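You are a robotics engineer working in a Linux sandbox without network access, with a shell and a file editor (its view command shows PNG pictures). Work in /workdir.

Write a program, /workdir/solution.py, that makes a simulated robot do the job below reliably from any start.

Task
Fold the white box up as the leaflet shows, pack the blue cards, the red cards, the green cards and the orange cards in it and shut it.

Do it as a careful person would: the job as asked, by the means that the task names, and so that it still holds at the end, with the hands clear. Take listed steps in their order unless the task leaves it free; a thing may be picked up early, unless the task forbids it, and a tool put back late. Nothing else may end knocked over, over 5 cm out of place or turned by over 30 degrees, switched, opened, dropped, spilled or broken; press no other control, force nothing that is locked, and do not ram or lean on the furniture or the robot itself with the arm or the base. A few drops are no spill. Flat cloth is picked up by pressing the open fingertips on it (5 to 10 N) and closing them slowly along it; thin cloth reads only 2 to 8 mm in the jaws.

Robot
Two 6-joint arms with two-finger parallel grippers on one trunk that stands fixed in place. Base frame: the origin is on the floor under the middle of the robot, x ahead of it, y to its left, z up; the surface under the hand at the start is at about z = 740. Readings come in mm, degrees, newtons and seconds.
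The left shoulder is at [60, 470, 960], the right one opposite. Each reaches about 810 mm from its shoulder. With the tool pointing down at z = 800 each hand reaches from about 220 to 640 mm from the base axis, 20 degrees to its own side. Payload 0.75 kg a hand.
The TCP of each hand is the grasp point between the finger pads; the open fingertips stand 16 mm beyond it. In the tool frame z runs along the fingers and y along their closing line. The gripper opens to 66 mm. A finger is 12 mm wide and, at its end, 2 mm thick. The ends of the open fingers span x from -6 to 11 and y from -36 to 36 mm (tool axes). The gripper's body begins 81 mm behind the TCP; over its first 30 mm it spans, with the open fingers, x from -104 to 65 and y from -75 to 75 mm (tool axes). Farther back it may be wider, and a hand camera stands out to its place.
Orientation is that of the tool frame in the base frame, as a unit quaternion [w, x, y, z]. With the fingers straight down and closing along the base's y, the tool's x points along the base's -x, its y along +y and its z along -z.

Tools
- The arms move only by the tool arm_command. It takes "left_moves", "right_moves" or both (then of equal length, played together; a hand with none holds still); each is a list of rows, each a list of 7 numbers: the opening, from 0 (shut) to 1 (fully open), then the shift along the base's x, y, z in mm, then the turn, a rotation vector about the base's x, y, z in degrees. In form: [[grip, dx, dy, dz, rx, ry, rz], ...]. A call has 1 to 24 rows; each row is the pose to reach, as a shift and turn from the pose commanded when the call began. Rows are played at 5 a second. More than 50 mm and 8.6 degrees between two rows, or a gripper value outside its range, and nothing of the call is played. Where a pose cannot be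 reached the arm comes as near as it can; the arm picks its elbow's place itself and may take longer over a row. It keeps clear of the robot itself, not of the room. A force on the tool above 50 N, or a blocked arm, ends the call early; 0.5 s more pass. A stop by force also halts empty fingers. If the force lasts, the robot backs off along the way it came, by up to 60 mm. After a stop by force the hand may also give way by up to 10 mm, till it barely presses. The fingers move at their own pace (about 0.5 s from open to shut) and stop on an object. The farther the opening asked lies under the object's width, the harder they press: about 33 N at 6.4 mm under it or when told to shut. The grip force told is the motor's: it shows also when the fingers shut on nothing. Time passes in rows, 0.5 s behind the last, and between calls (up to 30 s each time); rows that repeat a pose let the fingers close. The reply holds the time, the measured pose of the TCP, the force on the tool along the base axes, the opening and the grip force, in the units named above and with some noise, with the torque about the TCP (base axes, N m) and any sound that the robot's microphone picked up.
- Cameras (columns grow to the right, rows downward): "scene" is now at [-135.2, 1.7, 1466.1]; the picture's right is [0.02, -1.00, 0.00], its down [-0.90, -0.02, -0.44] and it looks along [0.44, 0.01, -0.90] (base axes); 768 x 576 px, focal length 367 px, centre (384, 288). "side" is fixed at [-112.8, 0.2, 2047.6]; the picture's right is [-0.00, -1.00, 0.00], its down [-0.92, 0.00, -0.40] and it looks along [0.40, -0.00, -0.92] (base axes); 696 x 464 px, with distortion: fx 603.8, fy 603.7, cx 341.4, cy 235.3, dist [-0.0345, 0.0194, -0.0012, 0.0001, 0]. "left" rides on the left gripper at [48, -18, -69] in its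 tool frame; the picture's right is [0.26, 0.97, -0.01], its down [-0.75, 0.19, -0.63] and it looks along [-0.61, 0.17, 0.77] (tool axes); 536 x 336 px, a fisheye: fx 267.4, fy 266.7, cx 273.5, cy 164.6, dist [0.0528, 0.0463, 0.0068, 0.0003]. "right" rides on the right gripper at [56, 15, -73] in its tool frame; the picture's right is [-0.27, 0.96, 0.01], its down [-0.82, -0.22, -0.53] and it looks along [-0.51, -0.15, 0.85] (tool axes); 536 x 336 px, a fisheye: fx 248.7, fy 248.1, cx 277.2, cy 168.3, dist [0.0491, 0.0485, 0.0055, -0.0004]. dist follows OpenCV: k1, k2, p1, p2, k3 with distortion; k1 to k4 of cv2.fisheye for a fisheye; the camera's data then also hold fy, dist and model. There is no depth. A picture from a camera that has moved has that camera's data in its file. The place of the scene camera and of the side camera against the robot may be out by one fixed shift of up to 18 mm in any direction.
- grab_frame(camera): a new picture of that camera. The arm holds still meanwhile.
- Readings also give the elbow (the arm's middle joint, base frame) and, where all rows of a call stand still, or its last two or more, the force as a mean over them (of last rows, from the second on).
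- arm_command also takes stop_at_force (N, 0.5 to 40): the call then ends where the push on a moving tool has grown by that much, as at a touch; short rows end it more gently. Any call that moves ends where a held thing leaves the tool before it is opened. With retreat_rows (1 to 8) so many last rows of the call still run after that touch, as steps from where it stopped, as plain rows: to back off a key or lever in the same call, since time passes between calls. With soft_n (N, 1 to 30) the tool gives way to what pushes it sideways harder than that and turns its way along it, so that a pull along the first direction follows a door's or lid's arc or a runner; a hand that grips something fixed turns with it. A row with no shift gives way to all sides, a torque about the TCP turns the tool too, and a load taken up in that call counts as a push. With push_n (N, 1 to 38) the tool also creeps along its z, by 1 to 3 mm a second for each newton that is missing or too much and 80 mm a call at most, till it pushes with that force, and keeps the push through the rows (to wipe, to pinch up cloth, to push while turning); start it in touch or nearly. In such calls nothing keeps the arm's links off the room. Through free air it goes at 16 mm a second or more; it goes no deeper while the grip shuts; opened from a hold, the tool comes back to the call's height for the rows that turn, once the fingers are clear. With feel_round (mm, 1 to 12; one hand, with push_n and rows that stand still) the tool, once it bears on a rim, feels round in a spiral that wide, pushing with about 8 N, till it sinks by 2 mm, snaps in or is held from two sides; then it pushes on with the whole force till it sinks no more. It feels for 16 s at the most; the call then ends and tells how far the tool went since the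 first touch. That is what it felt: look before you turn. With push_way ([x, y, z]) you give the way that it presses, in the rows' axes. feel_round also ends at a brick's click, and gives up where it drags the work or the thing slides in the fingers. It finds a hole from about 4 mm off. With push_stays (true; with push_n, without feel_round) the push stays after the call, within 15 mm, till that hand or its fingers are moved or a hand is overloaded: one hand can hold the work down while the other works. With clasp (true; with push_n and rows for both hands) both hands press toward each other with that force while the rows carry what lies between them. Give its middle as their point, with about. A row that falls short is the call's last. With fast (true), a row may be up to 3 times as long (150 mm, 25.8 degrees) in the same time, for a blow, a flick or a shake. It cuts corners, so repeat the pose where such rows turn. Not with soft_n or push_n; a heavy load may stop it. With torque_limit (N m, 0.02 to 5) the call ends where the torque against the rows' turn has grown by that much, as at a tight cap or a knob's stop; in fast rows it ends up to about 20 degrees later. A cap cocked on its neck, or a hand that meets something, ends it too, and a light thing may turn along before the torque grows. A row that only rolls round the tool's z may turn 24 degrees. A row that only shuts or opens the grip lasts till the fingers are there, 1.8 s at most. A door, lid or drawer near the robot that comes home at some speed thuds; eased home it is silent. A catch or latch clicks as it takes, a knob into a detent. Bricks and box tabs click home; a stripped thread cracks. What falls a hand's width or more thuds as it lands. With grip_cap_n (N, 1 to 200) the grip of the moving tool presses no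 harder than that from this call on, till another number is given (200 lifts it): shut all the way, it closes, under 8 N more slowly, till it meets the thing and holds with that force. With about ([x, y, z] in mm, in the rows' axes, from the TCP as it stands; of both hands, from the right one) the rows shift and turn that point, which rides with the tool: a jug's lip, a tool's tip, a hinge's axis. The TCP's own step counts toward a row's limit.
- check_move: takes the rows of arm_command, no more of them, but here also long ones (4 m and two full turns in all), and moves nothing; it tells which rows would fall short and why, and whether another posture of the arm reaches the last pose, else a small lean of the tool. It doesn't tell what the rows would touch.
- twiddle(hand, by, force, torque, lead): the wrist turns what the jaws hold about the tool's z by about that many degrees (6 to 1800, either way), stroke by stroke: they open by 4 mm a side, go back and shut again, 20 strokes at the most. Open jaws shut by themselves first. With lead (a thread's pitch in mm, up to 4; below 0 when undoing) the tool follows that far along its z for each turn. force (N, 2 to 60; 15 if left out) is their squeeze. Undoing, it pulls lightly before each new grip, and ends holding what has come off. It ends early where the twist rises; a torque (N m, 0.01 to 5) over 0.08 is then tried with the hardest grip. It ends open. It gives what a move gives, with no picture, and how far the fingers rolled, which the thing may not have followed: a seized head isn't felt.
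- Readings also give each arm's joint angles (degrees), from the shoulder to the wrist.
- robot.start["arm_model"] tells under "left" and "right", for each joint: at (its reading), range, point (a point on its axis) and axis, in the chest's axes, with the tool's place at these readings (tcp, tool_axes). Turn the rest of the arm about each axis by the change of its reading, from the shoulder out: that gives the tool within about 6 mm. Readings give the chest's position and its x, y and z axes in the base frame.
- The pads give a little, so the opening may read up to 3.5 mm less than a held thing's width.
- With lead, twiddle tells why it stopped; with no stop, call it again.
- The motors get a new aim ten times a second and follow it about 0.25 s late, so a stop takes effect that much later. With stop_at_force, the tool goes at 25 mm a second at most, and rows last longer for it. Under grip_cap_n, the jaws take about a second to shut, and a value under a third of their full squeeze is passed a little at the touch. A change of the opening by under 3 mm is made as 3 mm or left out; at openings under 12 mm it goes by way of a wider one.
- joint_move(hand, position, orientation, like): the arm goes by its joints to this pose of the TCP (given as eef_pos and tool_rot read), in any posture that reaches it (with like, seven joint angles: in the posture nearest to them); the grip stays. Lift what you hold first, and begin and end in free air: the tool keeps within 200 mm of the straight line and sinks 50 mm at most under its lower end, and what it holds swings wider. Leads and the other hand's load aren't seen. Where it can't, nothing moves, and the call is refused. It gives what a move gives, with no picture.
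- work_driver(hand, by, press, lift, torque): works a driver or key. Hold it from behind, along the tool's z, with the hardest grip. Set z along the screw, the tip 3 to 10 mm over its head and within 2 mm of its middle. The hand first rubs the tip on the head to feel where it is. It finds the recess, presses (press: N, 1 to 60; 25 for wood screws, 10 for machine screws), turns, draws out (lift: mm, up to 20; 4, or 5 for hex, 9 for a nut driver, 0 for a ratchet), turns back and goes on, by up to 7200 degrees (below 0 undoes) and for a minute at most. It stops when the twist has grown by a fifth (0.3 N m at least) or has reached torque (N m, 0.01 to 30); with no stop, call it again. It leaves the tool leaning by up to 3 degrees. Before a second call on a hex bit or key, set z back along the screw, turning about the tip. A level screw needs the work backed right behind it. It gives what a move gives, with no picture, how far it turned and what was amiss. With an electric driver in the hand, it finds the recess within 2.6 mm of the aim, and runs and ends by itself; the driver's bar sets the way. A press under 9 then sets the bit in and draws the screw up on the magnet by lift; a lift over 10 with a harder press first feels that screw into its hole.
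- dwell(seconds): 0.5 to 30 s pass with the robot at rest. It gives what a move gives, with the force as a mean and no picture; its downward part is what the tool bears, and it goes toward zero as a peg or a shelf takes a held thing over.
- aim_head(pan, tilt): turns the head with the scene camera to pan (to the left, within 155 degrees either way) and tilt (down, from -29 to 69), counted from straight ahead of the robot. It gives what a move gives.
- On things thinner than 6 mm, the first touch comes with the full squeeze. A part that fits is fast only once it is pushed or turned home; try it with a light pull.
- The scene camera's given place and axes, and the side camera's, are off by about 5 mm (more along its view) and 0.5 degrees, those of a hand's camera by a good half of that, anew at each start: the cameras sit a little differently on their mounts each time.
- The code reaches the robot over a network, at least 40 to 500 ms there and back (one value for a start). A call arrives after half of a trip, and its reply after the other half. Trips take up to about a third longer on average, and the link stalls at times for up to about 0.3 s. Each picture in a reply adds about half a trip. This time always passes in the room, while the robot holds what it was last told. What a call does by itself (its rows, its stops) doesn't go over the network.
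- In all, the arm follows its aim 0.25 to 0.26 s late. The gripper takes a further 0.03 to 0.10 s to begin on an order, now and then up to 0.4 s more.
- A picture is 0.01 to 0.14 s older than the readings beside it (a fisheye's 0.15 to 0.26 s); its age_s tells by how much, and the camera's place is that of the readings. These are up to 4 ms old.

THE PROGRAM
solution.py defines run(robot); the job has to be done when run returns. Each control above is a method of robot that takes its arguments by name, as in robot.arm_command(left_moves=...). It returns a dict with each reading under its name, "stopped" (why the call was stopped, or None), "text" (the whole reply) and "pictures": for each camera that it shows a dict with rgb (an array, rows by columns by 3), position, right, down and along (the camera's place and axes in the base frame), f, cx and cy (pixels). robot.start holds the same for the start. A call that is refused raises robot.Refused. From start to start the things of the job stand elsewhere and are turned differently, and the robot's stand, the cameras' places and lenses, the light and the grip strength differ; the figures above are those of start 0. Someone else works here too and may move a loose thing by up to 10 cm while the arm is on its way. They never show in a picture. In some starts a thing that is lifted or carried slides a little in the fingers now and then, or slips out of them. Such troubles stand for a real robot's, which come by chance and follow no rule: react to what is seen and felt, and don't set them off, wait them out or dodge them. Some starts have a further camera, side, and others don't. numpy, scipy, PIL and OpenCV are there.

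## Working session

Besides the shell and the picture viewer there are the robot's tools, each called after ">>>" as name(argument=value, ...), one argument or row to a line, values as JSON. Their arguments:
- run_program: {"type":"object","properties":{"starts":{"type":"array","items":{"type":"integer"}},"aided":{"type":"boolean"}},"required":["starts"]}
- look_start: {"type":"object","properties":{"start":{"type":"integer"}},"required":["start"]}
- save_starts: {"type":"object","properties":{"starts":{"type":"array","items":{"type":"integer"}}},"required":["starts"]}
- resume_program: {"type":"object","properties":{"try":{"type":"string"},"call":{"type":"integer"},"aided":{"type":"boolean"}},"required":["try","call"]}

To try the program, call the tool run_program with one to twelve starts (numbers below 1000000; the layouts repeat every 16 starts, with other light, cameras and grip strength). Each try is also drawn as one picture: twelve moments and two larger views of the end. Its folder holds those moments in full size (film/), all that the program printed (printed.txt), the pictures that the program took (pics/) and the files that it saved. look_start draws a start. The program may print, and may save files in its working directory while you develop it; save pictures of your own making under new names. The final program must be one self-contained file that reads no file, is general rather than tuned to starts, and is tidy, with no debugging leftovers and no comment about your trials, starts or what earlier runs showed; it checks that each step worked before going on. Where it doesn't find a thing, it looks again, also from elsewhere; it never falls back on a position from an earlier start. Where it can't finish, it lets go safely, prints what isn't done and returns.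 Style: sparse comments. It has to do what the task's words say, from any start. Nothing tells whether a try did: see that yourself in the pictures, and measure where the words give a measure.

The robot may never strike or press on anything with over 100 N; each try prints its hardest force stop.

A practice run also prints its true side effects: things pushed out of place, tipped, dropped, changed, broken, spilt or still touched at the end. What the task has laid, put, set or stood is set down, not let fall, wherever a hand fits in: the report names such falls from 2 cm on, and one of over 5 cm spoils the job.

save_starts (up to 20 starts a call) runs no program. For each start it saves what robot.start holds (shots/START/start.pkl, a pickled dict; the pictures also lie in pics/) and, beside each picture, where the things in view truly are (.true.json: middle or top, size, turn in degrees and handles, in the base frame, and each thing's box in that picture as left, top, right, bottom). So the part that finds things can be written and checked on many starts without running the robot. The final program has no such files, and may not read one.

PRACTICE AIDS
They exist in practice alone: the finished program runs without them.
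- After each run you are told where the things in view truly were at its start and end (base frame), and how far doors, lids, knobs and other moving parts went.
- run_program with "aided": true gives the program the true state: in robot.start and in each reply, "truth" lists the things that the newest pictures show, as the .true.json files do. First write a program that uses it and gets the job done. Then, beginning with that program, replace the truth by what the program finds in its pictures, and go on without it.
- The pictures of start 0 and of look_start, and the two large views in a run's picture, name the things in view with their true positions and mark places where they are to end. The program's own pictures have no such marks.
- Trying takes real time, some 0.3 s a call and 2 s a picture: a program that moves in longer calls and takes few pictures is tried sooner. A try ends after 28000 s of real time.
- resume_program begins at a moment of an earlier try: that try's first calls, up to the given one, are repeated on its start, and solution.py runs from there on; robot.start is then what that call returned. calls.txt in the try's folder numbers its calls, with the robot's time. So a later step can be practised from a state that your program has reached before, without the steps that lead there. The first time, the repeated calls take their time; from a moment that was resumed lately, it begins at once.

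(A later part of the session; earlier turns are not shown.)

```bash
cd /workdir && cat src/b_vision.py src/b_y_packs.py
```

```text
# ----------------------------------------------------------------- the box

def blank_panels():
    """name: (parent, point on the crease, outward direction, outline of the flat panel)"""
    def both(half):
        return half + [(-u, v) for u, v in half[::-1]]

    panels = {
        'floor': (None, (0, 0), (0, 0), both([(106.5, -81.5), (106.5, 81.5)])),
        'front': ('floor', (0, -81.5), (0, -1), both([(108, -130.8), (108, -81.5)])),
        'top': ('front', (0, -130.8), (0, -1), both([(103.5, -137.5), (103.5, -130.8)])),
        'inner': ('top', (0, -137.5), (0, -1), both([
            (41.3, -183), (44, -186.1), (74.5, -186.1), (77.3, -183), (101.5, -183),
            (103.5, -137.5)])),
        'back': ('floor', (0, 81.5), (0, 1), both([(106.8, 81.5), (106.8, 130.6)])),
        'lid': ('back', (0, 130.6), (0, 1), both([(102, 130.6), (102, 283.5)])),
        'flap': ('lid', (0, 283.5), (0, 1), both([(97.6, 283.5), (85.1, 324.5)])),
    }
    pairs = {
        'side': ('floor', (106.5, 0), (1, 0),
                 [(106.5, -78.3), (155.7, -78.3), (155.7, 78.3), (106.5, 78.3)]),
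        'front ear': ('side', (132, -78.3), (0, -1),
                      [(110, -78.3), (110, -137), (143.5, -137), (153.6, -117), (153.6, -78.3)]),
        'back ear': ('side', (132, 78.3), (0, 1),
                     [(153.8, 78.3), (153.8, 113), (143.8, 133), (110, 133), (110, 78.3)]),
        'wing': ('lid', (102, 207), (1, 0),
                 [(102, 134.4), (111.4, 137), (119.6, 142.2), (127.9, 151.2), (136.1, 164),
                  (143.9, 179.7), (143.9, 260.5), (102, 277.5)]),
    }
    for end, s in ENDS.items():
        for name, (parent, point, outward, outline) in pairs.items():
            panels[f'{end} {name}'] = (
                f'{end} side' if parent == 'side' else parent, (s * point[0], point[1]),
                (s * outward[0], outward[1]), [(s * u, v) for u, v in outline][::s])
    return panels


ENDS = {'far': 1, 'near': -1}
BOARD = 3.0
PANELS = blank_panels()
NAMES = list(PANELS)
SLOTS = [[(u, -72.2), (u + 37, -72.2), (u + 37, -77), (u, -77)] for u in (-77, 40)]
MAP_ORIGIN = np.array([-170.0, -200.0])


def panel_maps():
    maps = np.zeros((len(NAMES), 1080, 680), np.uint8)
    for image, name in zip(maps, NAMES):
        cv2.fillPoly(image, [np.int32(np.round((PANELS[name][3] - MAP_ORIGIN) * 2))], 1)
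    return maps


def edge_samples(spacing=4.0):
    rows = []
    outlines = [(k, PANELS[name][3], 0) for k, name in enumerate(NAMES)]
    for k, outline, slot in outlines + [(0, outline, 1) for outline in SLOTS]:
        corners = np.array(outline, float)
        for a, b in zip(corners, np.roll(corners, -1, 0)):
            length = norm(b - a)
            if length > 4.5:
                count, along = max(1, int((length - 3) / spacing)), unit(b - a)
                for s in (np.arange(count) - (count - 1) / 2) * spacing:
                    rows.append((k, slot, *((a + b) / 2 + s * along), 0, along[1], -along[0], 0))
    rows = np.array(rows)
    return rows[:, 0].astype(int), rows[:, 1] > 0, rows[:, 2:5], rows[:, 5:]


def carries(hinge, name):
    return name is not None and (name == hinge or carries(hinge, PANELS[name][0]))


PANEL_MAPS = panel_maps()
EDGE_PANEL, EDGE_OF_SLOT, EDGE_POINT, EDGE_NORMAL = edge_samples()
EDGE_IS_CUT = ~PANEL_MAPS.any(0)[tuple(
    np.int32((EDGE_POINT[:, :2] + EDGE_NORMAL[:, :2] * 1.2 - MAP_ORIGIN) * 2 + 0.5).T[::-1])]
CARRIED = {hinge: np.array([carries(hinge, name) for name in NAMES]) for hinge in NAMES}


def crease(name):
    """A point on a panel's crease, its outward direction and its axis, on the flat blank."""
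    _, point, outward, _ = PANELS[name]
    outward = np.array([*outward, 0.0])
    return np.array([*point, BOARD / 2]), outward, np.cross(outward, UP)


class Box:
    def __init__(self, pose, angles=None):
        self.pose = pose
        self.angles = dict(angles or dict.fromkeys(NAMES[1:], 0.0))

    def bent(self, angles):
        return Box(self.pose, {**self.angles, **angles})

    def frames(self):
        """For each panel, the map from the flat blank to the room."""
        out = {'floor': self.pose}
        for name in NAMES[1:]:
            point, _, axis = crease(name)
            fold = nudge(np.r_[0, 0, 0, axis * self.angles[name]], point)
            out[name] = out[PANELS[name][0]] @ fold
        return out

    def corners(self):
        return [apply(pose, [(*p, BOARD / 2) for p in PANELS[name][3]])
                for name, pose in self.frames().items()]


# ------------------------------------------------------------------ seeing

class View:
    """A picture with its camera's pose, and how far that pose may be out."""

    def __init__(self, picture):
        self.data = picture
        self.pose = frame(picture['position'],
                          squared_up([picture[k] for k in ('right', 'down', 'along')]))
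        self.pivot = self.pose[:3, 3]
        self.doubt = (0.3, 0.02)
        self.rgb = rgb = np.asarray(picture['rgb'], np.float32)
        paleness = np.log((2 * rgb[..., 2] + 10) / (rgb[..., 0] + rgb[..., 1] + 10))
        self.white = np.percentile(rgb[..., 2], 97)
        dark = np.float32(rgb.max(2) < 0.38 * np.percentile(rgb.max(2), 97))
        hands = cv2.morphologyEx(dark, cv2.MORPH_OPEN, np.ones((5, 5)))
        self.layers = np.dstack([rgb[..., 2], paleness, hands])

    def pixels(self, points):
        d = self.data
        x, y, z = np.moveaxis((points - self.pose[:3, 3]) @ self.pose[:3, :3], -1, 0)
        k = d.get('dist')
        if d.get('model') == 'fisheye':
            r = np.hypot(x, y) + 1e-9
            t = np.arctan2(r, z)
            scale = t * np.polyval([*k[::-1], 1], t * t) / r
            a, b = x * scale, y * scale
        else:
            a, b = x / np.maximum(z, 1), y / np.maximum(z, 1)
            if k is not None:
                r = a * a + b * b
                scale = np.polyval([k[4], k[1], k[0], 1], r)
                a, b = (a * scale + 2 * k[2] * a * b + k[3] * (r + 2 * a * a),
                        b * scale + 2 * k[3] * a * b + k[2] * (r + 2 * b * b))
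        return np.stack([d['cx'] + d['f'] * a, d['cy'] + (d.get('fy') or d['f']) * b], -1)

    def shows(self, pixels, margin=5):
        size = np.array(self.rgb.shape[1::-1])
        return ((pixels > margin) & (pixels < size - 1 - margin)).all(-1)

    def across(self, points, along, outward):
        """Pixels of points on edges, and the edges' outward normals in the picture."""
        p = self.pixels(points)
        n = unit((self.pixels(points + along) - p)[:, ::-1] * [1, -1])
        return p, n * np.sign((n * (self.pixels(points + outward) - p)).sum(1))[:, None]


def sample(image, pixels):
    pixels = np.float32(pixels)
    return cv2.remap(image, pixels[..., 0], pixels[..., 1], cv2.INTER_LINEAR)


def first_hit(frames, eye, points, skip):
    """How far along the rays from the eye to the points (1 there) a panel is met."""
    nearest = np.full(len(points), np.inf)
    for k, pose in enumerate(frames):
        back = inv(pose)
        a = apply(back, eye)
        ray = apply(back, points) - a
        for level in (0, BOARD):
            t = (level - a[2]) / (ray[:, 2] + 1e-9)
            cell = np.clip((a[:2] + t[:, None] * ray[:, :2] - MAP_ORIGIN) * 2 + 0.5,
                           0, [679, 1079]).astype(int)
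            hit = (PANEL_MAPS[k, cell[:, 1], cell[:, 0]] > 0) & (t > 0) & (skip != k)
            nearest[hit] = np.minimum(nearest[hit], t[hit])
    return nearest


def outline_in(view, box):
    """Edge points of the box that stand against the table or show the board's brown core."""
    frames = np.array([*box.frames().values()])
    eye = view.pose[:3, 3]
    height = np.array([apply(inv(pose), eye)[2] for pose in frames])[EDGE_PANEL]
    axes, origin = frames[EDGE_PANEL, :3, :3], frames[EDGE_PANEL, :3, 3]
    flat = EDGE_POINT + np.outer(height > BOARD / 2, UP * BOARD)
    points = np.einsum('nij,nj->ni', axes, flat) + origin
    outward = np.einsum('nij,nj->ni', axes, EDGE_NORMAL)
    along = np.cross(outward, axes[:, :, 2])
    distance = norm(points - eye, axis=1)
    beside = unit(np.cross(along, points - eye))
    facing = (beside * outward).sum(1)
    beside *= (np.sign(facing) * distance * 3.5 / view.data['f'])[:, None]
    keep = np.isinf(first_hit(frames, eye, points + beside, EDGE_PANEL)) & (abs(facing) > 0.12)
    keep |= EDGE_OF_SLOT | EDGE_IS_CUT & ((outward * (eye - points)).sum(1) > 0.5 * distance)
    keep &= first_hit(frames, eye, points, EDGE_PANEL) > 1 - 1 / distance
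    keep &= np.isfinite(first_hit(frames, eye, points - beside, -1))
    keep &= view.shows(view.pixels(points))
    return (EDGE_PANEL[keep], points[keep],
            *view.across(points[keep], along[keep], outward[keep]))


def edge_strength(view, pixels, normals, reach):
    """Along each normal: how strongly white board gives way to something else."""
    steps = np.arange(-reach - 3, reach + 3.1, 0.5)
    profile = sample(view.layers, pixels[:, None] + normals[:, None] * steps[:, None])
    blue, pale, hands = np.moveaxis(profile, -1, 0)
    slope = (blue[:, 4:-8] - blue[:, 8:-4]) / view.white
    browner = pale[:, :-12] - np.minimum(pale[:, 8:-4], pale[:, 12:]) > 0.05
    board = (blue[:, :-12] > 0.4 * view.white) & (browner | (slope > 0.2))
    clear = hands[:, :-12] + hands[:, 12:] < 0.1
    return steps[6:-6], slope, slope * (board & clear), clear.all(1)


def find_edges(view, pixels, normals, reach):
    steps, slope, strength, _ = edge_strength(view, pixels, normals, reach)
    rows = np.arange(len(pixels))
    best = np.clip((strength * (1 - 0.3 * abs(steps) / reach)).argmax(1), 1, len(steps) - 2)
    a, b, c = (slope[rows, best + k] for k in (-1, 0, 1))
    found = (strength[rows, best] > 0.04) & (b >= a) & (b >= c)
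    return found, steps[best] + 0.25 * (a - c) / (a - 2 * b + c - 1e-9)


def agreement(view, box, panels=None):
    """From -1 to 1 for each edge point that no hand hides: does the picture show it?"""
    panel, _, pixels, normals = outline_in(view, box)
    if len(panel) == 0:
        return np.zeros(1)
    *_, strength, clear = edge_strength(view, pixels, normals, 1)
    marks = 2 * np.tanh((strength * [0.5, 0.85, 1, 0.85, 0.5]).max(1).clip(0) / 0.12) - 1
    return np.r_[0, marks[clear if panels is None else clear & panels[panel]]]


class Fit:
    """Moves a box, some of its creases and the cameras till its outline lies on the edges seen."""

    def __init__(self, views, box, doubt, hinges=None, reaches=(8, 5, 3, 3)):
        self.views, self.box, self.hinges = views, box, list(hinges or {})
        doubts = [*doubt, *(hinges or {}).values()]
        self.size = len(doubts)
        for view in views:
            doubts += list(np.repeat(view.doubt, 3))
        self.prior = np.array(doubts, float) ** -2
        self.total = np.zeros(len(doubts))
        for reach in reaches:
            matches = [self.match(view, reach) for view in views]
            for k in range(6):
                self.improve(matches, max(0.6, reach / 3 * 0.65 ** k))
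        good = [m[0][abs(self.misfit(v, m)) < 1.2] for v, m in zip(views, matches)]
        self.counts = [len(g) for g in good]
        self.support = dict(zip(NAMES, np.bincount(np.concatenate(good), minlength=len(NAMES))))
        self.spread = np.sqrt(np.diag(inv(self.information)))

    def match(self, view, reach):
        panel, points, pixels, normals = outline_in(view, self.box)
        if len(panel) == 0:
            return panel, points, pixels, normals
        found, shift = find_edges(view, pixels, normals, reach)
        back = inv(np.array([*self.box.frames().values()]))[panel]
        flat = np.einsum('nij,nj->ni', back[:, :3, :3], points) + back[:, :3, 3]
        return panel[found], flat[found], (pixels + normals * shift[:, None])[found], normals[found]

    def placed(self, panel, flat):
        poses = np.array([*self.box.frames().values()])[panel]
        return np.einsum('nij,nj->ni', poses[:, :3, :3], flat) + poses[:, :3, 3]

    def misfit(self, view, match):
        panel, flat, seen, normals = match
        return ((seen - view.pixels(self.placed(panel, flat))) * normals).sum(1)

    def improve(self, matches, scale):
        frames = self.box.frames()
        centre = self.box.pose[:3, 3]
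        mirror = np.sign(np.linalg.det(self.box.pose))
        self.information, pull = np.diag(self.prior), -self.prior * self.total
        for k, (view, (panel, flat, seen, normals)) in enumerate(zip(self.views, matches)):
            points = self.placed(panel, flat)
            pixels = view.pixels(points)
            error = ((seen - pixels) * normals).sum(1)
            slope = np.stack([((view.pixels(points + d * 0.01) - pixels) * normals).sum(1) * 100
                              for d in np.eye(3)], 1)
            rows = np.zeros((len(points), len(self.total)))
            rows[:, :6] = np.c_[slope, np.radians(np.cross(points - centre, slope))]
            for j, name in enumerate(self.hinges):
                point, _, axis = crease(name)
                moment = np.cross(points - apply(frames[name], point), slope)
                rows[:, 6 + j] = (np.radians(moment @ (frames[name][:3, :3] @ axis))
                                  * mirror * CARRIED[name][panel])
            own = self.size + 6 * k
            rows[:, own:own + 6] = -np.c_[slope, np.radians(np.cross(points - view.pivot, slope))]
            weight = scale ** 2 / (scale ** 2 + error ** 2 / 2) ** 2
            self.information += (rows.T * weight) @ rows
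            pull += (rows.T * weight) @ error
        step = np.linalg.solve(self.information, pull)
        self.total += step
        self.box = Box(nudge(step[:6], centre) @ self.box.pose, self.box.angles).bent(
            {name: self.box.angles[name] + step[6 + j] for j, name in enumerate(self.hinges)})
        for view, twist in zip(self.views, step[self.size:].reshape(-1, 6)):
            view.pose = nudge(twist, view.pivot) @ view.pose


def table_grid(height, cell):
    x, y = np.mgrid[120:920:cell, -680:680:cell]
    return np.dstack([x, y, np.full(x.shape, height)])


def search(view, box, yaws):
    """The box moved to where on the table its white shape suits the picture best."""
    cell, half = 4, 100
    centre, eye = box.pose[:3, 3], view.pose[:3, 3]
    grid = table_grid(centre[2], cell)
    top = sample(view.layers[..., 0], view.pixels(grid))
    top = cv2.copyMakeBorder(top, half, half, half, half, cv2.BORDER_REPLICATE)
    scores = []
    for yaw in yaws:
        turned = Box(nudge(np.r_[np.zeros(5), yaw], centre) @ box.pose, box.angles)
        shape = np.zeros((2 * half + 1,) * 2, np.float32)
        for corners in turned.corners():
            ray = corners - eye
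            cast = eye + ray * (centre[2] - eye[2]) / ray[:, 2:] - centre
            cv2.fillPoly(shape, [np.int32(np.round(cast[:, 1::-1] / cell + half))], 1)
        score = cv2.matchTemplate(top, shape - cv2.blur(shape, (9, 9)), cv2.TM_CCORR)
        at = np.unravel_index(score.argmax(), score.shape)
        scores.append((score[at], frame(grid[at], turned.pose[:3, :3])))
    return Box(max(scores, key=lambda s: s[0])[1], box.angles)


def find_blank(view):
    """The flat blank anywhere on the table, or None."""
    fits = []
    for mirror in (1, -1):
        box = Box(frame((420, 0, TABLE_Z), np.diag([1, mirror, 1])))
        fits.append(Fit([view], search(view, box, range(-90, 90, 3)), (20, 20, 15, 0.5, 0.5, 5)))
    best = max(fits, key=lambda fit: fit.counts[0])
    return best.box if best.counts[0] > 170 else None


def finger_shift(view, tool):
    """The shift of a hand camera that lays the open fingers on their picture."""
    depth, width = np.linspace(2, 50, 13), np.linspace(-0.3, 6.7, 6)
    edge = np.c_[-1.8 - 0.21 * depth, 0 * depth, TIP[2] - depth]
    end = np.c_[width, 0 * width, 0 * width + TIP[2]]
    points = np.vstack([np.vstack([edge, end]) + [0, s * OPEN / 2, 0] for s in (1, -1)])
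    along = np.array(([(0.21, 0, 1)] * len(edge) + [(1, 0, 0)] * len(end)) * 2)
    outward = np.array(([(-1, 0, 0)] * len(edge) + [(0, 0, 1)] * len(end)) * 2)
    _, normals = view.across(apply(tool, points), along @ tool[:3, :3].T, outward @ tool[:3, :3].T)
    bright = view.rgb.max(2)
    bright = np.minimum(bright, np.float32(np.percentile(bright, 70)))
    shift = np.zeros(3)
    for step, count, reach in ((1, 10, 2), (0.4, 4, 1.2), (0.12, 4, 1)):
        span = slice(-count, count + 1)
        shifts = shift + np.mgrid[span, span, span].reshape(3, -1).T * step
        pixels = view.pixels(apply(tool, points - shifts[:, None]))
        image = cv2.GaussianBlur(bright, (0, 0), 0.6 * reach)
        outer, inner = (sample(image, pixels + s * reach * normals) for s in (1, -1))
        shift = shifts[((outer - inner) / np.sqrt(outer + inner + 20)).mean(1).argmax()]
    return shift


# ------------------------------------------------------------ the card packs

HUES = {'blue': 217, 'red': 357, 'green': 145, 'orange': 32}
PACK = np.array([85.0, 55.0, 18.0])


class Pack:
    """A pack on a level top: its frame has x along the pack and its origin under the middle."""

    def __init__(self, pose, scale, score=0.0):
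        self.pose, self.scale, self.score = pose, scale, score
        self.place, self.size = pose[:3, 3], PACK * scale


def fit_pack(view, place, yaws, reach, cell, scales=np.arange(0.9, 1.11, 0.02)):
    """The pack whose edges suit a picture best, within reach of a place."""
    half = int((reach + 70) / cell)
    flat = np.dstack([*np.mgrid[-half:half + 1, -half:half + 1] * cell,
                      np.full((2 * half + 1,) * 2, PACK[2])])
    inner = int(reach / cell)
    sight = view.pose[:3, 3] - place
    best = Pack(frame(place), 1.0)

    def shifted(image, along, across):
        return cv2.getRectSubPix(image, (2 * inner + 1,) * 2,
                                 (half + across / cell, half + along / cell))

    for yaw in yaws:
        pose = frame(place, rot(UP * yaw))
        pixels = view.pixels(apply(pose, flat))
        top = cv2.GaussianBlur(sample(view.rgb, pixels), (0, 0), 0.8)
        clear = np.float32(view.shows(pixels) & (top.max(2) > 0.45 * np.percentile(top, 90)))
        clear = cv2.erode(clear, np.ones((5, 5)))[..., None]
        top = np.log(top + 25)
        top -= 0.4 * top.mean(2, keepdims=True)
        ends, flanks = (
            np.sqrt(norm(cv2.blur(np.gradient(top, axis=k) * clear, size), axis=2))
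            for k, size in enumerate([(int(24 / cell) * 2 + 1, 1), (1, int(39 / cell) * 2 + 1)]))
        foot = sight @ pose[:3, :2] * PACK[2] / sight[2]
        for scale in scales:
            a, b = PACK[:2] * scale / 2
            score = (shifted(ends, a, 0) + shifted(ends, -a, 0)
                     + 1.5 * (shifted(flanks, 0, b) + shifted(flanks, 0, -b))
                     + 0.4 * shifted(ends, *(foot + [np.copysign(a, foot[0]), 0])) * (cell > 1)
                     + 0.4 * shifted(flanks, *(foot + [0, np.copysign(b, foot[1])])) * (cell > 1))
            at = np.unravel_index(score.argmax(), score.shape)
            if score[at] > best.score:
                best = Pack(pose @ frame([*(np.array(at) - inner) * cell, 0]), scale, score[at])
    return best


def spot_packs(view, box):
    """For each colour: the place with most white print on that colour, and how much."""
    table = box.pose[2, 3]
    grid = table_grid(table + PACK[2], 2)
    pixels = view.pixels(grid)
    lid = apply(box.pose, np.mgrid[-90:91:10, 90:271:10, 3:4].reshape(3, -1).T)
    white = np.percentile(sample(view.rgb, view.pixels(lid)[None])[0], 75, axis=0)
    top = sample(view.rgb, pixels) / np.float32(white)
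    ground = cv2.morphologyEx(top, cv2.MORPH_OPEN, np.ones((9, 9)))
    hue, saturation, value = np.moveaxis(cv2.cvtColor(ground, cv2.COLOR_RGB2HSV), 2, 0)
    printed = cv2.GaussianBlur((top - ground).max(2), (0, 0), 1)
    printed = np.clip(printed - np.median(printed) - 0.04, 0, 0.12)
    printed *= view.shows(pixels) * np.clip((saturation * value - 0.1) / 0.2, 0, 1)
    spots = {}
    for colour in HUES:
        score = cv2.GaussianBlur(printed * (abs(wrap(hue - HUES[colour])) < (25 if HUES[colour] % 330 > 90 else 13)), (0, 0), 9)
        at = np.unravel_index(score.argmax(), score.shape)
        spots[colour] = grid[at] - UP * PACK[2], score[at]
        DBG('spot', colour, spots[colour][0], 1000 * score[at], 1000 * (score * (norm(grid - grid[at], axis=2) > 60)).max())
        printed[norm(grid - grid[at], axis=2) < 55] = 0
    return spots
```

```bash
cd /workdir && cat dev/prim.py dev/hook.py
```

```text
DRY = False
def spot(job, name, angle, r, along=0, off=-1.5, others={}):
    fr = Box(np.eye(4), {**job.box.angles, **others, name: angle}).frames()[name]
    p, o, a = crease(name)
    return apply(fr, p + r * o + along * abs(a) + off * UP), fr[:3, :3] @ o, fr[:3, 2]
def over(job, W, aim, h=85):
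    z = job.box.pose[2, 3] + h + 16
    return [W.aim.moved(), W.aim.moved(max(0, z - W.aim.pose[2, 3]) * UP), aim.moved(max(0, z - aim.pose[2, 3]) * UP), aim]
def up(job, *arms, h=85): job.rig.move({a: over(job, a, a.aim, h)[:2] for a in arms})
def hold(job, arm, point, stance, force=25):
    job.rig.move({arm: over(job, arm, job.aim((*point, 14), stance, 0))})
    job.rig.move({arm: [job.aim((*point, 3), stance, 0), job.aim((*point, 3), stance, 0, force=-force * UP)]}, step=6)
def lean(job, arm, force): return arm.aim.moved(force=job.box.pose[:3, :3] @ force)
def drag(job, x, y):
    rig = job.rig; B = job.box.pose
    goal = nudge(np.r_[x - B[0, 3], y - B[1, 3], 0, 0, 0, -heading(B[:, 0])], B[:3, 3]) @ B
    pts = {job.lid_arm: ((-20, 180), (0, 0, -30)), job.front_arm: ((-20, -100), (0, 0, 30))}
    rig.move({a: over(job, a, job.aim((*p, 14), s, 0)) for a, (p, s) in pts.items()})
    paths = {}
    for a, (p, s) in pts.items():
        a0, a1 = job.aim((*p, 3), s, 0), Aim.at(goal, (*p, 3), s, 0); f = 4 * unit(a1.pose[:3, 3] - a0.pose[:3, 3]) - 12 * UP
        paths[a] = [a0, a0.moved(force=-12 * UP)] + [a0.toward(a1, t).moved(force=f) for t in np.linspace(0, 1, 14)] + [a1.moved(force=-12 * UP), a1]
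    rig.move(paths, step=15); up(job, *pts)
    job.box = Box(goal, job.box.angles)
def lift(job, name, W, H, ws, along, reach, T=4, N=22, down=6, gap=64):
    rig = job.rig
    p, o, _ = spot(job, name, 0, reach, along)
    f = int(np.sign(attitude(*ws)[:, 1] @ o))
    at = lambda q, F=(0, 0, 0), gap=gap: job.aim(q, ws, gap, f, F)
    rig.move({W: over(job, W, at(p + 6 * o + 10 * UP))})
    path = [at(p + 5 * o, -4 * UP), at(p, -down * UP - 4 * o), at(p, -down * UP - N * o)]
    rig.move({W: path, H: [H.aim] * 5 + [lean(job, H, (N - 8) * o - 30 * UP)]}, step=4); SHOW(job, 'in', W, f)
    tip = lambda: apply(inv(job.box.pose) @ W.pose, TIP + [0, f * W.gap / 2 * np.sign(np.linalg.det(job.box.pose)), 0])
    z0, a = tip()[2], 0
    for k in range(9):
        q, r, t = spot(job, name, a + 8, reach, along)
        rig.move({W: [at(q, -N * r + (T if k else 2) * t)]}, step=3); SHOW(job, 'lifted', W, f)
        last, a = a, np.degrees(np.arcsin(np.clip((tip()[2] - z0) / reach, 0, 1)))
        if a > 27: break
        if k and a < last + 4: T += 1.5
    top = a; q, r, t = spot(job, name, a, reach, along)
    rig.move({W: [at(q, -3 * r), at(spot(job, name, top - 12, reach + 2, along)[0]), at(spot(job, name, top - 15, reach + 12, along)[0]), at(p + 6 * o, -3 * UP)], H: [lean(job, H, -30 * UP)]}, step=8); SHOW(job, 'off', W, f)
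    return at, f
def fold(job, name, W, H, ws, along, reach, top, **kw):
    at, f = lift(job, name, W, H, ws, along, reach, **kw)
    p, o, _ = spot(job, name, 0, reach, along)
    def arc(a, T=5):
        q, r, t = spot(job, name, a, reach if a < 80 else reach - 13, along)
        return at(q - 10 * UP * (a < 80), T * t * min(1, a / 100 + .2) - T * r * (a < 50), np.interp(a, (50, 135), (64, 24)))
    job.rig.move({W: [at(p, -3 * UP - 7 * o)] + [arc(a) for a in np.linspace(15, top, 9)]}, step=6); SHOW(job, 'folded', W, f)
    job.rig.move({W: [arc(a, 0) for a in np.linspace(top, top / 2 - 12, 6)]}, step=10); SHOW(job, 'back', W, f)
    job.box.angles[name] = top / 2
def ear(job, end, which, W, ws, d=33):
    name, side = f'{end} {which} ear', f'{end} side'; s = ENDS[end]
    f = -s * int(np.sign(attitude(*ws)[0, 1]))
    def at(a, off, gap, sa=None, T=0, dd=d):
        q, r, t = spot(job, name, a, dd, s * 4, off, {side: sa or job.box.angles[side]})
        return job.aim(q * [1, 1, 0] + 31 * UP, ws, gap, f, T * t * [1, 1, 0])
    job.rig.move({W: over(job, W, at(0, -28, 5))}); SHOW(job, 'ear0', W, f)
    job.rig.move({W: [at(0, -12, 5, 83, 1), at(15, -12, 5, 83, 3), at(40, -12, 20, 83, 2)]}, step=8); SHOW(job, 'ear40', W, f)
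    job.rig.move({W: [at(60, -10, 40, 80, 1.5), at(90, -9, 60, 72, 1.5)]}, step=8); SHOW(job, 'ear90', W, f); PIC(job, W)
    if not DRY and TANG(job)[name]['now'] < 55: raise Trouble('ear')
    job.rig.move({W: [at(115, -8, 58, 72, 1), at(140, -5, 40, 80)]}, step=8); SHOW(job, 'ear140', W, f)
    job.rig.move({W: [at(160, -2, 26, 80), at(172, -1.5, 5, 81)]}, step=5, rest=3); SHOW(job, 'pinch', W, f); PIC(job, W)
    job.rig.move({W: [at(160, -2, 26, 80), at(140, -5, 45, 80), at(115, -8, 58, 72), at(90, -9, 60, 68), at(70, -10, 60, 66)]}, step=8); SHOW(job, 'earback', W, f)
    job.box.angles[name] = 85
def front(job):
    rig = job.rig; L, F = job.lid_arm, job.front_arm
    rig.move({F: [job.aim((0, -170, 90), (0, -8, 0), 64)], L: [job.aim((0, 55, 85), (-8, 25, 0), 0)]})
    hold(job, L, (0, 55), (-8, 25, 0))
    lift(job, 'front', F, L, (0, -8, 0), 0, 101.5, top=35, N=12); PIC(job, F)
    ws = (0, -30, 0); f = int(np.sign(attitude(*ws)[1, 1]))
    rig.move({F: [job.aim((0, -205, 12), (0, -20, 0), 10, f), job.aim((0, -195, 4), ws, 0, f)]}, step=12); SHOW(job, 'pre', F, f)
    def arc(a):
        q, r, t = spot(job, 'front', a, 101.5, 0, -4)
        return job.aim(q - 13 * UP, ws, 0, f, 1.5 * t - 3 * r * (a < 50))
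    rig.move({F: [arc(a) for a in range(10, 91, 10)]}, step=8); SHOW(job, 'up', F, f); PIC(job, F)
    for a, gap, lv, T in ((25, 10, -30, 7), (55, 30, -28, 4), (90, 48, -25, 4), (115, 42, -18, 4), (135, 32, -10, 4), (160, 20, -3, 3), (180, 0, 0, 0)):
        r, t = np.array([0, sin(a), cos(a)]), np.array([0, cos(a), -sin(a)])
        rig.move({F: [job.aim(np.array([0, -80 + a / 45, 51]) + 33 * r - 1.5 * t - [0, 4 * (a == 180), 0], (0, lv, 0), gap, f, T * t)]}, step=5, rest=2); PIC(job, F); SHOW(job, 'roll%d' % a, F, f)
    rig.move({F: [F.aim.moved(gap=30)]}, rest=3); PIC(job, F); SHOW(job, 'open', F, f)
def shift(job, x, y):
    rig = job.rig; F = job.front_arm; B = job.box.pose
    goal = nudge(np.r_[x - B[0, 3], y - B[1, 3], 0, 0, 0, -heading(B[:, 0])], B[:3, 3]) @ B
    at = lambda pose, gap: Aim.at(pose, (-30, -78.2, 22), (-15, 0, 0), gap)
    rig.move({F: over(job, F, at(B, 40))}); rig.move({F: [at(B, 0)]}, rest=2); SHOW(job, 'tray', F)
    rig.move({F: [at(goal, 0)]}, step=12); rig.move({F: [at(goal, 40)]}, rest=1); up(job, F)
    job.box = Box(goal, job.box.angles)
def tpack(job, colour):
    t = _S['truth'][colour + ' cards'] if not DRY else dict(zip(('centre', 'yaw', 'size'), {'blue': ((296, -354), 15), 'red': ((373, 264), -36), 'green': ((515, -391), 20), 'orange': ((445, 348), -11)}[colour] + ((85, 55, 18),)))
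    d = job.box.pose[:3, 3] - (TPOSE(job)[:3, 3] if not DRY else job.box.pose[:3, 3] * [1, 1, 0])
    return frame(np.r_[t['centre'][:2], 0] + d, rot(UP * (t['yaw'] + 90 * (t['size'][1] > t['size'][0])))), sorted(t['size'])[::-1]
def strain(arm, aim):
    q = arm.inverse(aim.pose, arm.q)
    if q is None: return 1e3
    reach = norm(apply(aim.pose, [0, 0, -200]) - arm.points[1])
    lim = min((q - arm.limits[:, 0])[[0, 1, 3, 4, 5]].min(), (arm.limits[:, 1] - q).min())
    return max(0, reach - 555) * 1.5 + max(0, 20 - lim) * 3 + max(0, 25 - q[4]) * 3
def pack(job, colour, u, level):
    rig = job.rig; P, size = tpack(job, colour); arm = rig.arms['left' if P[1, 3] > 0 else 'right']
    Q = frame(apply(job.box.pose, (u, 0, 3 + level * size[2])), rot(UP * (heading(job.box.pose[:, 0]) + 90)))
    at = lambda X, l, gap, z=0, F=0: Aim.at(X, (-7 * sin(l), 0, 4 + z), (l, 0, 0), gap, 0, -F * UP)
    flip = lambda X: (X, X @ frame(axes=rot(UP * 180)))
    c, P, Q, l = min(((abs(l) + strain(arm, at(p, l, 0)) + strain(arm, at(q, l, 0)), p, q, l) for p in flip(P) for q in flip(Q) for l in range(-20, 31, 5)), key=lambda x: x[0])
    DBG(colour, c, l, heading(P[:, 0]), heading(Q[:, 0]))
    rig.move({arm: over(job, arm, at(P, l, 66, 30))}); rig.settle(arm); PIC(job, arm)
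    rig.move({arm: [at(P, l, 66)]}, step=8); SHOW(job, 'down', arm)
    rig.move({arm: [at(P, l, 0)]}, rest=2); SHOW(job, 'shut', arm)
    rig.move({arm: over(job, arm, at(Q, l, 0, 58 - 18 * level), 75)}, step=18); rig.settle(arm); PIC(job, arm); SHOW(job, 'above', arm)
    rig.move({arm: [at(Q, l, 0), at(Q, l, 0, 0, 4)]}, step=8); SHOW(job, 'set', arm)
    rig.move({arm: [at(Q, l, size[1] + 7)]}, rest=2); up(job, arm); PIC(job, arm)
    rig.move({arm: [job.parked(arm)]}, step=35)


import pickle, base64, zlib, traceback
np.set_printoptions(precision=1, suppress=True, linewidth=220)
_LOG = open('log.txt', 'w')
_S = dict(n=0, truth={}, log=[])
def DBG(*a):
    print(_S['n'], *[round(float(x), 1) if isinstance(x, (float, np.floating)) else x for x in a], file=_LOG, flush=True)
_SHORT = lambda n: n.replace('white box ', '').replace('right ', 'R').replace('left ', 'L').replace('front ear', 'fe').replace('back ear', 'be').replace('lid wing', 'wing').replace(' wall', '').replace('wall ', '').replace('lid flap', 'flap')
def TRUTH():
    t = _S['truth']
    if 'white box' not in t: return ''
    b = t['white box']
    return '| T %s y%d t%d ' % ([int(v) for v in b['centre']], b['yaw'], b['tilt']) + ' '.join('%s=%.0f' % (_SHORT(k), v['now']) for k, v in sorted(t.items()) if 'now' in v and _changed(k, v['now']))
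def SHOW(job, tag, arm, finger=0):
    Bi = inv(job.box.pose); tip = TIP + [0, finger * np.sign(np.linalg.det(Bi)) * arm.gap / 2, 0]
    DBG(tag, arm.hand[0], 'aim', apply(Bi @ arm.aim.pose, tip), 'got', apply(Bi @ arm.pose, tip), 'F', (Bi[:3, :3] @ _S['r'][arm.hand + '_ft_force']).round(), 'g', arm.gap, '%dN' % _S['r'][arm.hand + '_finger_force'], TRUTH())
class _Spy:
    def __init__(s, robot): s._r = robot; s.start = robot.start; s._see(robot.start)
    def _see(s, r):
        if 'truth' in r: _S['truth'] = {x['name']: x for x in r['truth']}
        if 'left_eef_pos' in r: _S['r'] = r
    def __getattr__(s, name):
        f = getattr(s._r, name)
        def g(**kw):
            r = f(**kw); _S['n'] += 1; s._see(r)
            for p in r['pictures'].values(): p['n'] = _S['n']
            _S['log'].append((_S['n'], name, kw, r))
            ex = [l[:260] for l in r['text'].split('\n') if not l.startswith(('left_', 'right_', 'chest', 'head pan', 'time:', 'left joints', 'right joints', 'taken', 'every row', 'stops so far', 'stopped in'))]
            if ex or r['stopped']: DBG('  !!', r['stopped'], ex)
            if 'approached as far' in r['text'] and _S.get('strict', 1): raise RuntimeError('short')
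            return r
        return g
_KEEP = []
def KEEP(tag, **kw): _KEEP.append((_S['n'], tag, pickle.loads(pickle.dumps(_pack(kw, {})))))
def _pack(o, memo):
    if type(o).__name__ in globals() and type(o) is globals()[type(o).__name__] and hasattr(o, '__dict__'):
        if isinstance(o, _Spy): return ('@spy',)
        if isinstance(o, View): return ('@view', o.data.get('n'), o.pose, o.pivot, o.doubt)
        if id(o) in memo: return ('@ref', id(o))
        memo[id(o)] = 1
        return ('@obj', id(o), type(o).__name__, _pack(o.__dict__, memo))
    if isinstance(o, dict): return {k: _pack(v, memo) for k, v in o.items()}
    if isinstance(o, list): return [_pack(v, memo) for v in o]
    return o
def _unpack(o, memo):
    if isinstance(o, tuple) and o and isinstance(o[0], str) and o[0][0] == '@':
        if o[0] == '@spy': return memo['spy']
        if o[0] == '@ref': return memo[o[1]]
        if o[0] == '@view':
            if 'pics' not in memo: return None
            v = View(memo['pics'][o[1]]); v.pose, v.pivot, v.doubt = o[2:]; return v
        x = memo[o[1]] = object.__new__(globals()[o[2]]); x.__dict__.update(_unpack(o[3], memo)); return x
    if isinstance(o, dict): return {k: _unpack(v, memo) for k, v in o.items()}
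    if isinstance(o, list): return [_unpack(v, memo) for v in o]
    return o
def CKPT(job, name):
    _LAST.clear()
    DBG('== CKPT', name, 't=%d' % _S['r']['time'], TRUTH())
    pickle.dump((_S['n'], _pack(job, {})), open('ck_%s.pkl' % name, 'wb'))
def PIC(job, *cams):
    for c in cams: KEEP('pic', view=job.rig.view(c if isinstance(c, str) else c.hand), box=job.box)
    pass
def run(robot):
    spy = _Spy(robot)
    try:
        if RESUME:
            _S['n'], st = pickle.loads(zlib.decompress(base64.b64decode(RESUME[1])))
            job = _unpack(st, {'spy': spy})
        else: job = Job(spy)
        main(job, RESUME and RESUME[0])
    except Exception:
        DBG(' '.join(l.strip() for l in traceback.format_exc().split('\n') if '^^' not in l).replace('File "solution.py",', '')[-500:]); print('EXC')
    finally:
        pickle.dump((_S['log'], _KEEP), open('log.pkl', 'wb'))
_TN = {'far side': 'right side', 'near side': 'left side', 'front': 'front wall', 'top': 'wall top', 'inner': 'inner wall', 'back': 'back wall', 'lid': 'lid', 'flap': 'lid flap', 'far wing': 'right lid wing', 'near wing': 'left lid wing',
       'far front ear': 'right front ear', 'near front ear': 'left front ear', 'far back ear': 'right back ear', 'near back ear': 'left back ear'}
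def TANG(job):
    sw = (lambda n: n) if np.linalg.det(job.box.pose) > 0 else (lambda n: n.replace('right', '#').replace('left', 'right').replace('#', 'left'))
    return {k: _S['truth']['white box ' + sw(v)] for k, v in _TN.items() if 'white box ' + sw(v) in _S['truth']}
def TPOSE(job):
    t = TANG(job); fr = Box(np.diag([1, np.sign(np.linalg.det(job.box.pose)), 1, 1.]), {**job.box.angles, **{k: v['now'] for k, v in t.items()}}).frames()
    ks = [k for k in t if PANELS[k][0] == 'floor' or PANELS[k][0] in t and PANELS[PANELS[k][0]][0] == 'floor' and 'ear' not in k]
    a = np.array([apply(fr[k], crease(k)[0])[:2] for k in ks] + [[0, 0]]); b = np.array([t[k]['pivot'][:2] for k in ks] + [_S['truth']['white box']['centre'][:2]])
    c = lambda p: (p - p.mean(0)) @ [1, 1j]; yaw = np.degrees(np.angle((c(b) * c(a).conj()).sum())); R = rot(UP * yaw)
    return frame([*(b.mean(0) - R[:2, :2] @ a.mean(0)), 0], R)
def CHEAT(job, cam='scene'):
    PIC(job, cam); now = TPOSE(job)
    if not hasattr(job, '_t0'): job._t0 = inv(now) @ job.box.pose
    job.box = Box(now @ job._t0, {**job.box.angles, **{k: v['now'] for k, v in TANG(job).items()}})
_LAST = {}
def _changed(k, v):
    if abs(_LAST.get(k, 0) - v) < 1.5: return False
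    _LAST[k] = v; return True
```

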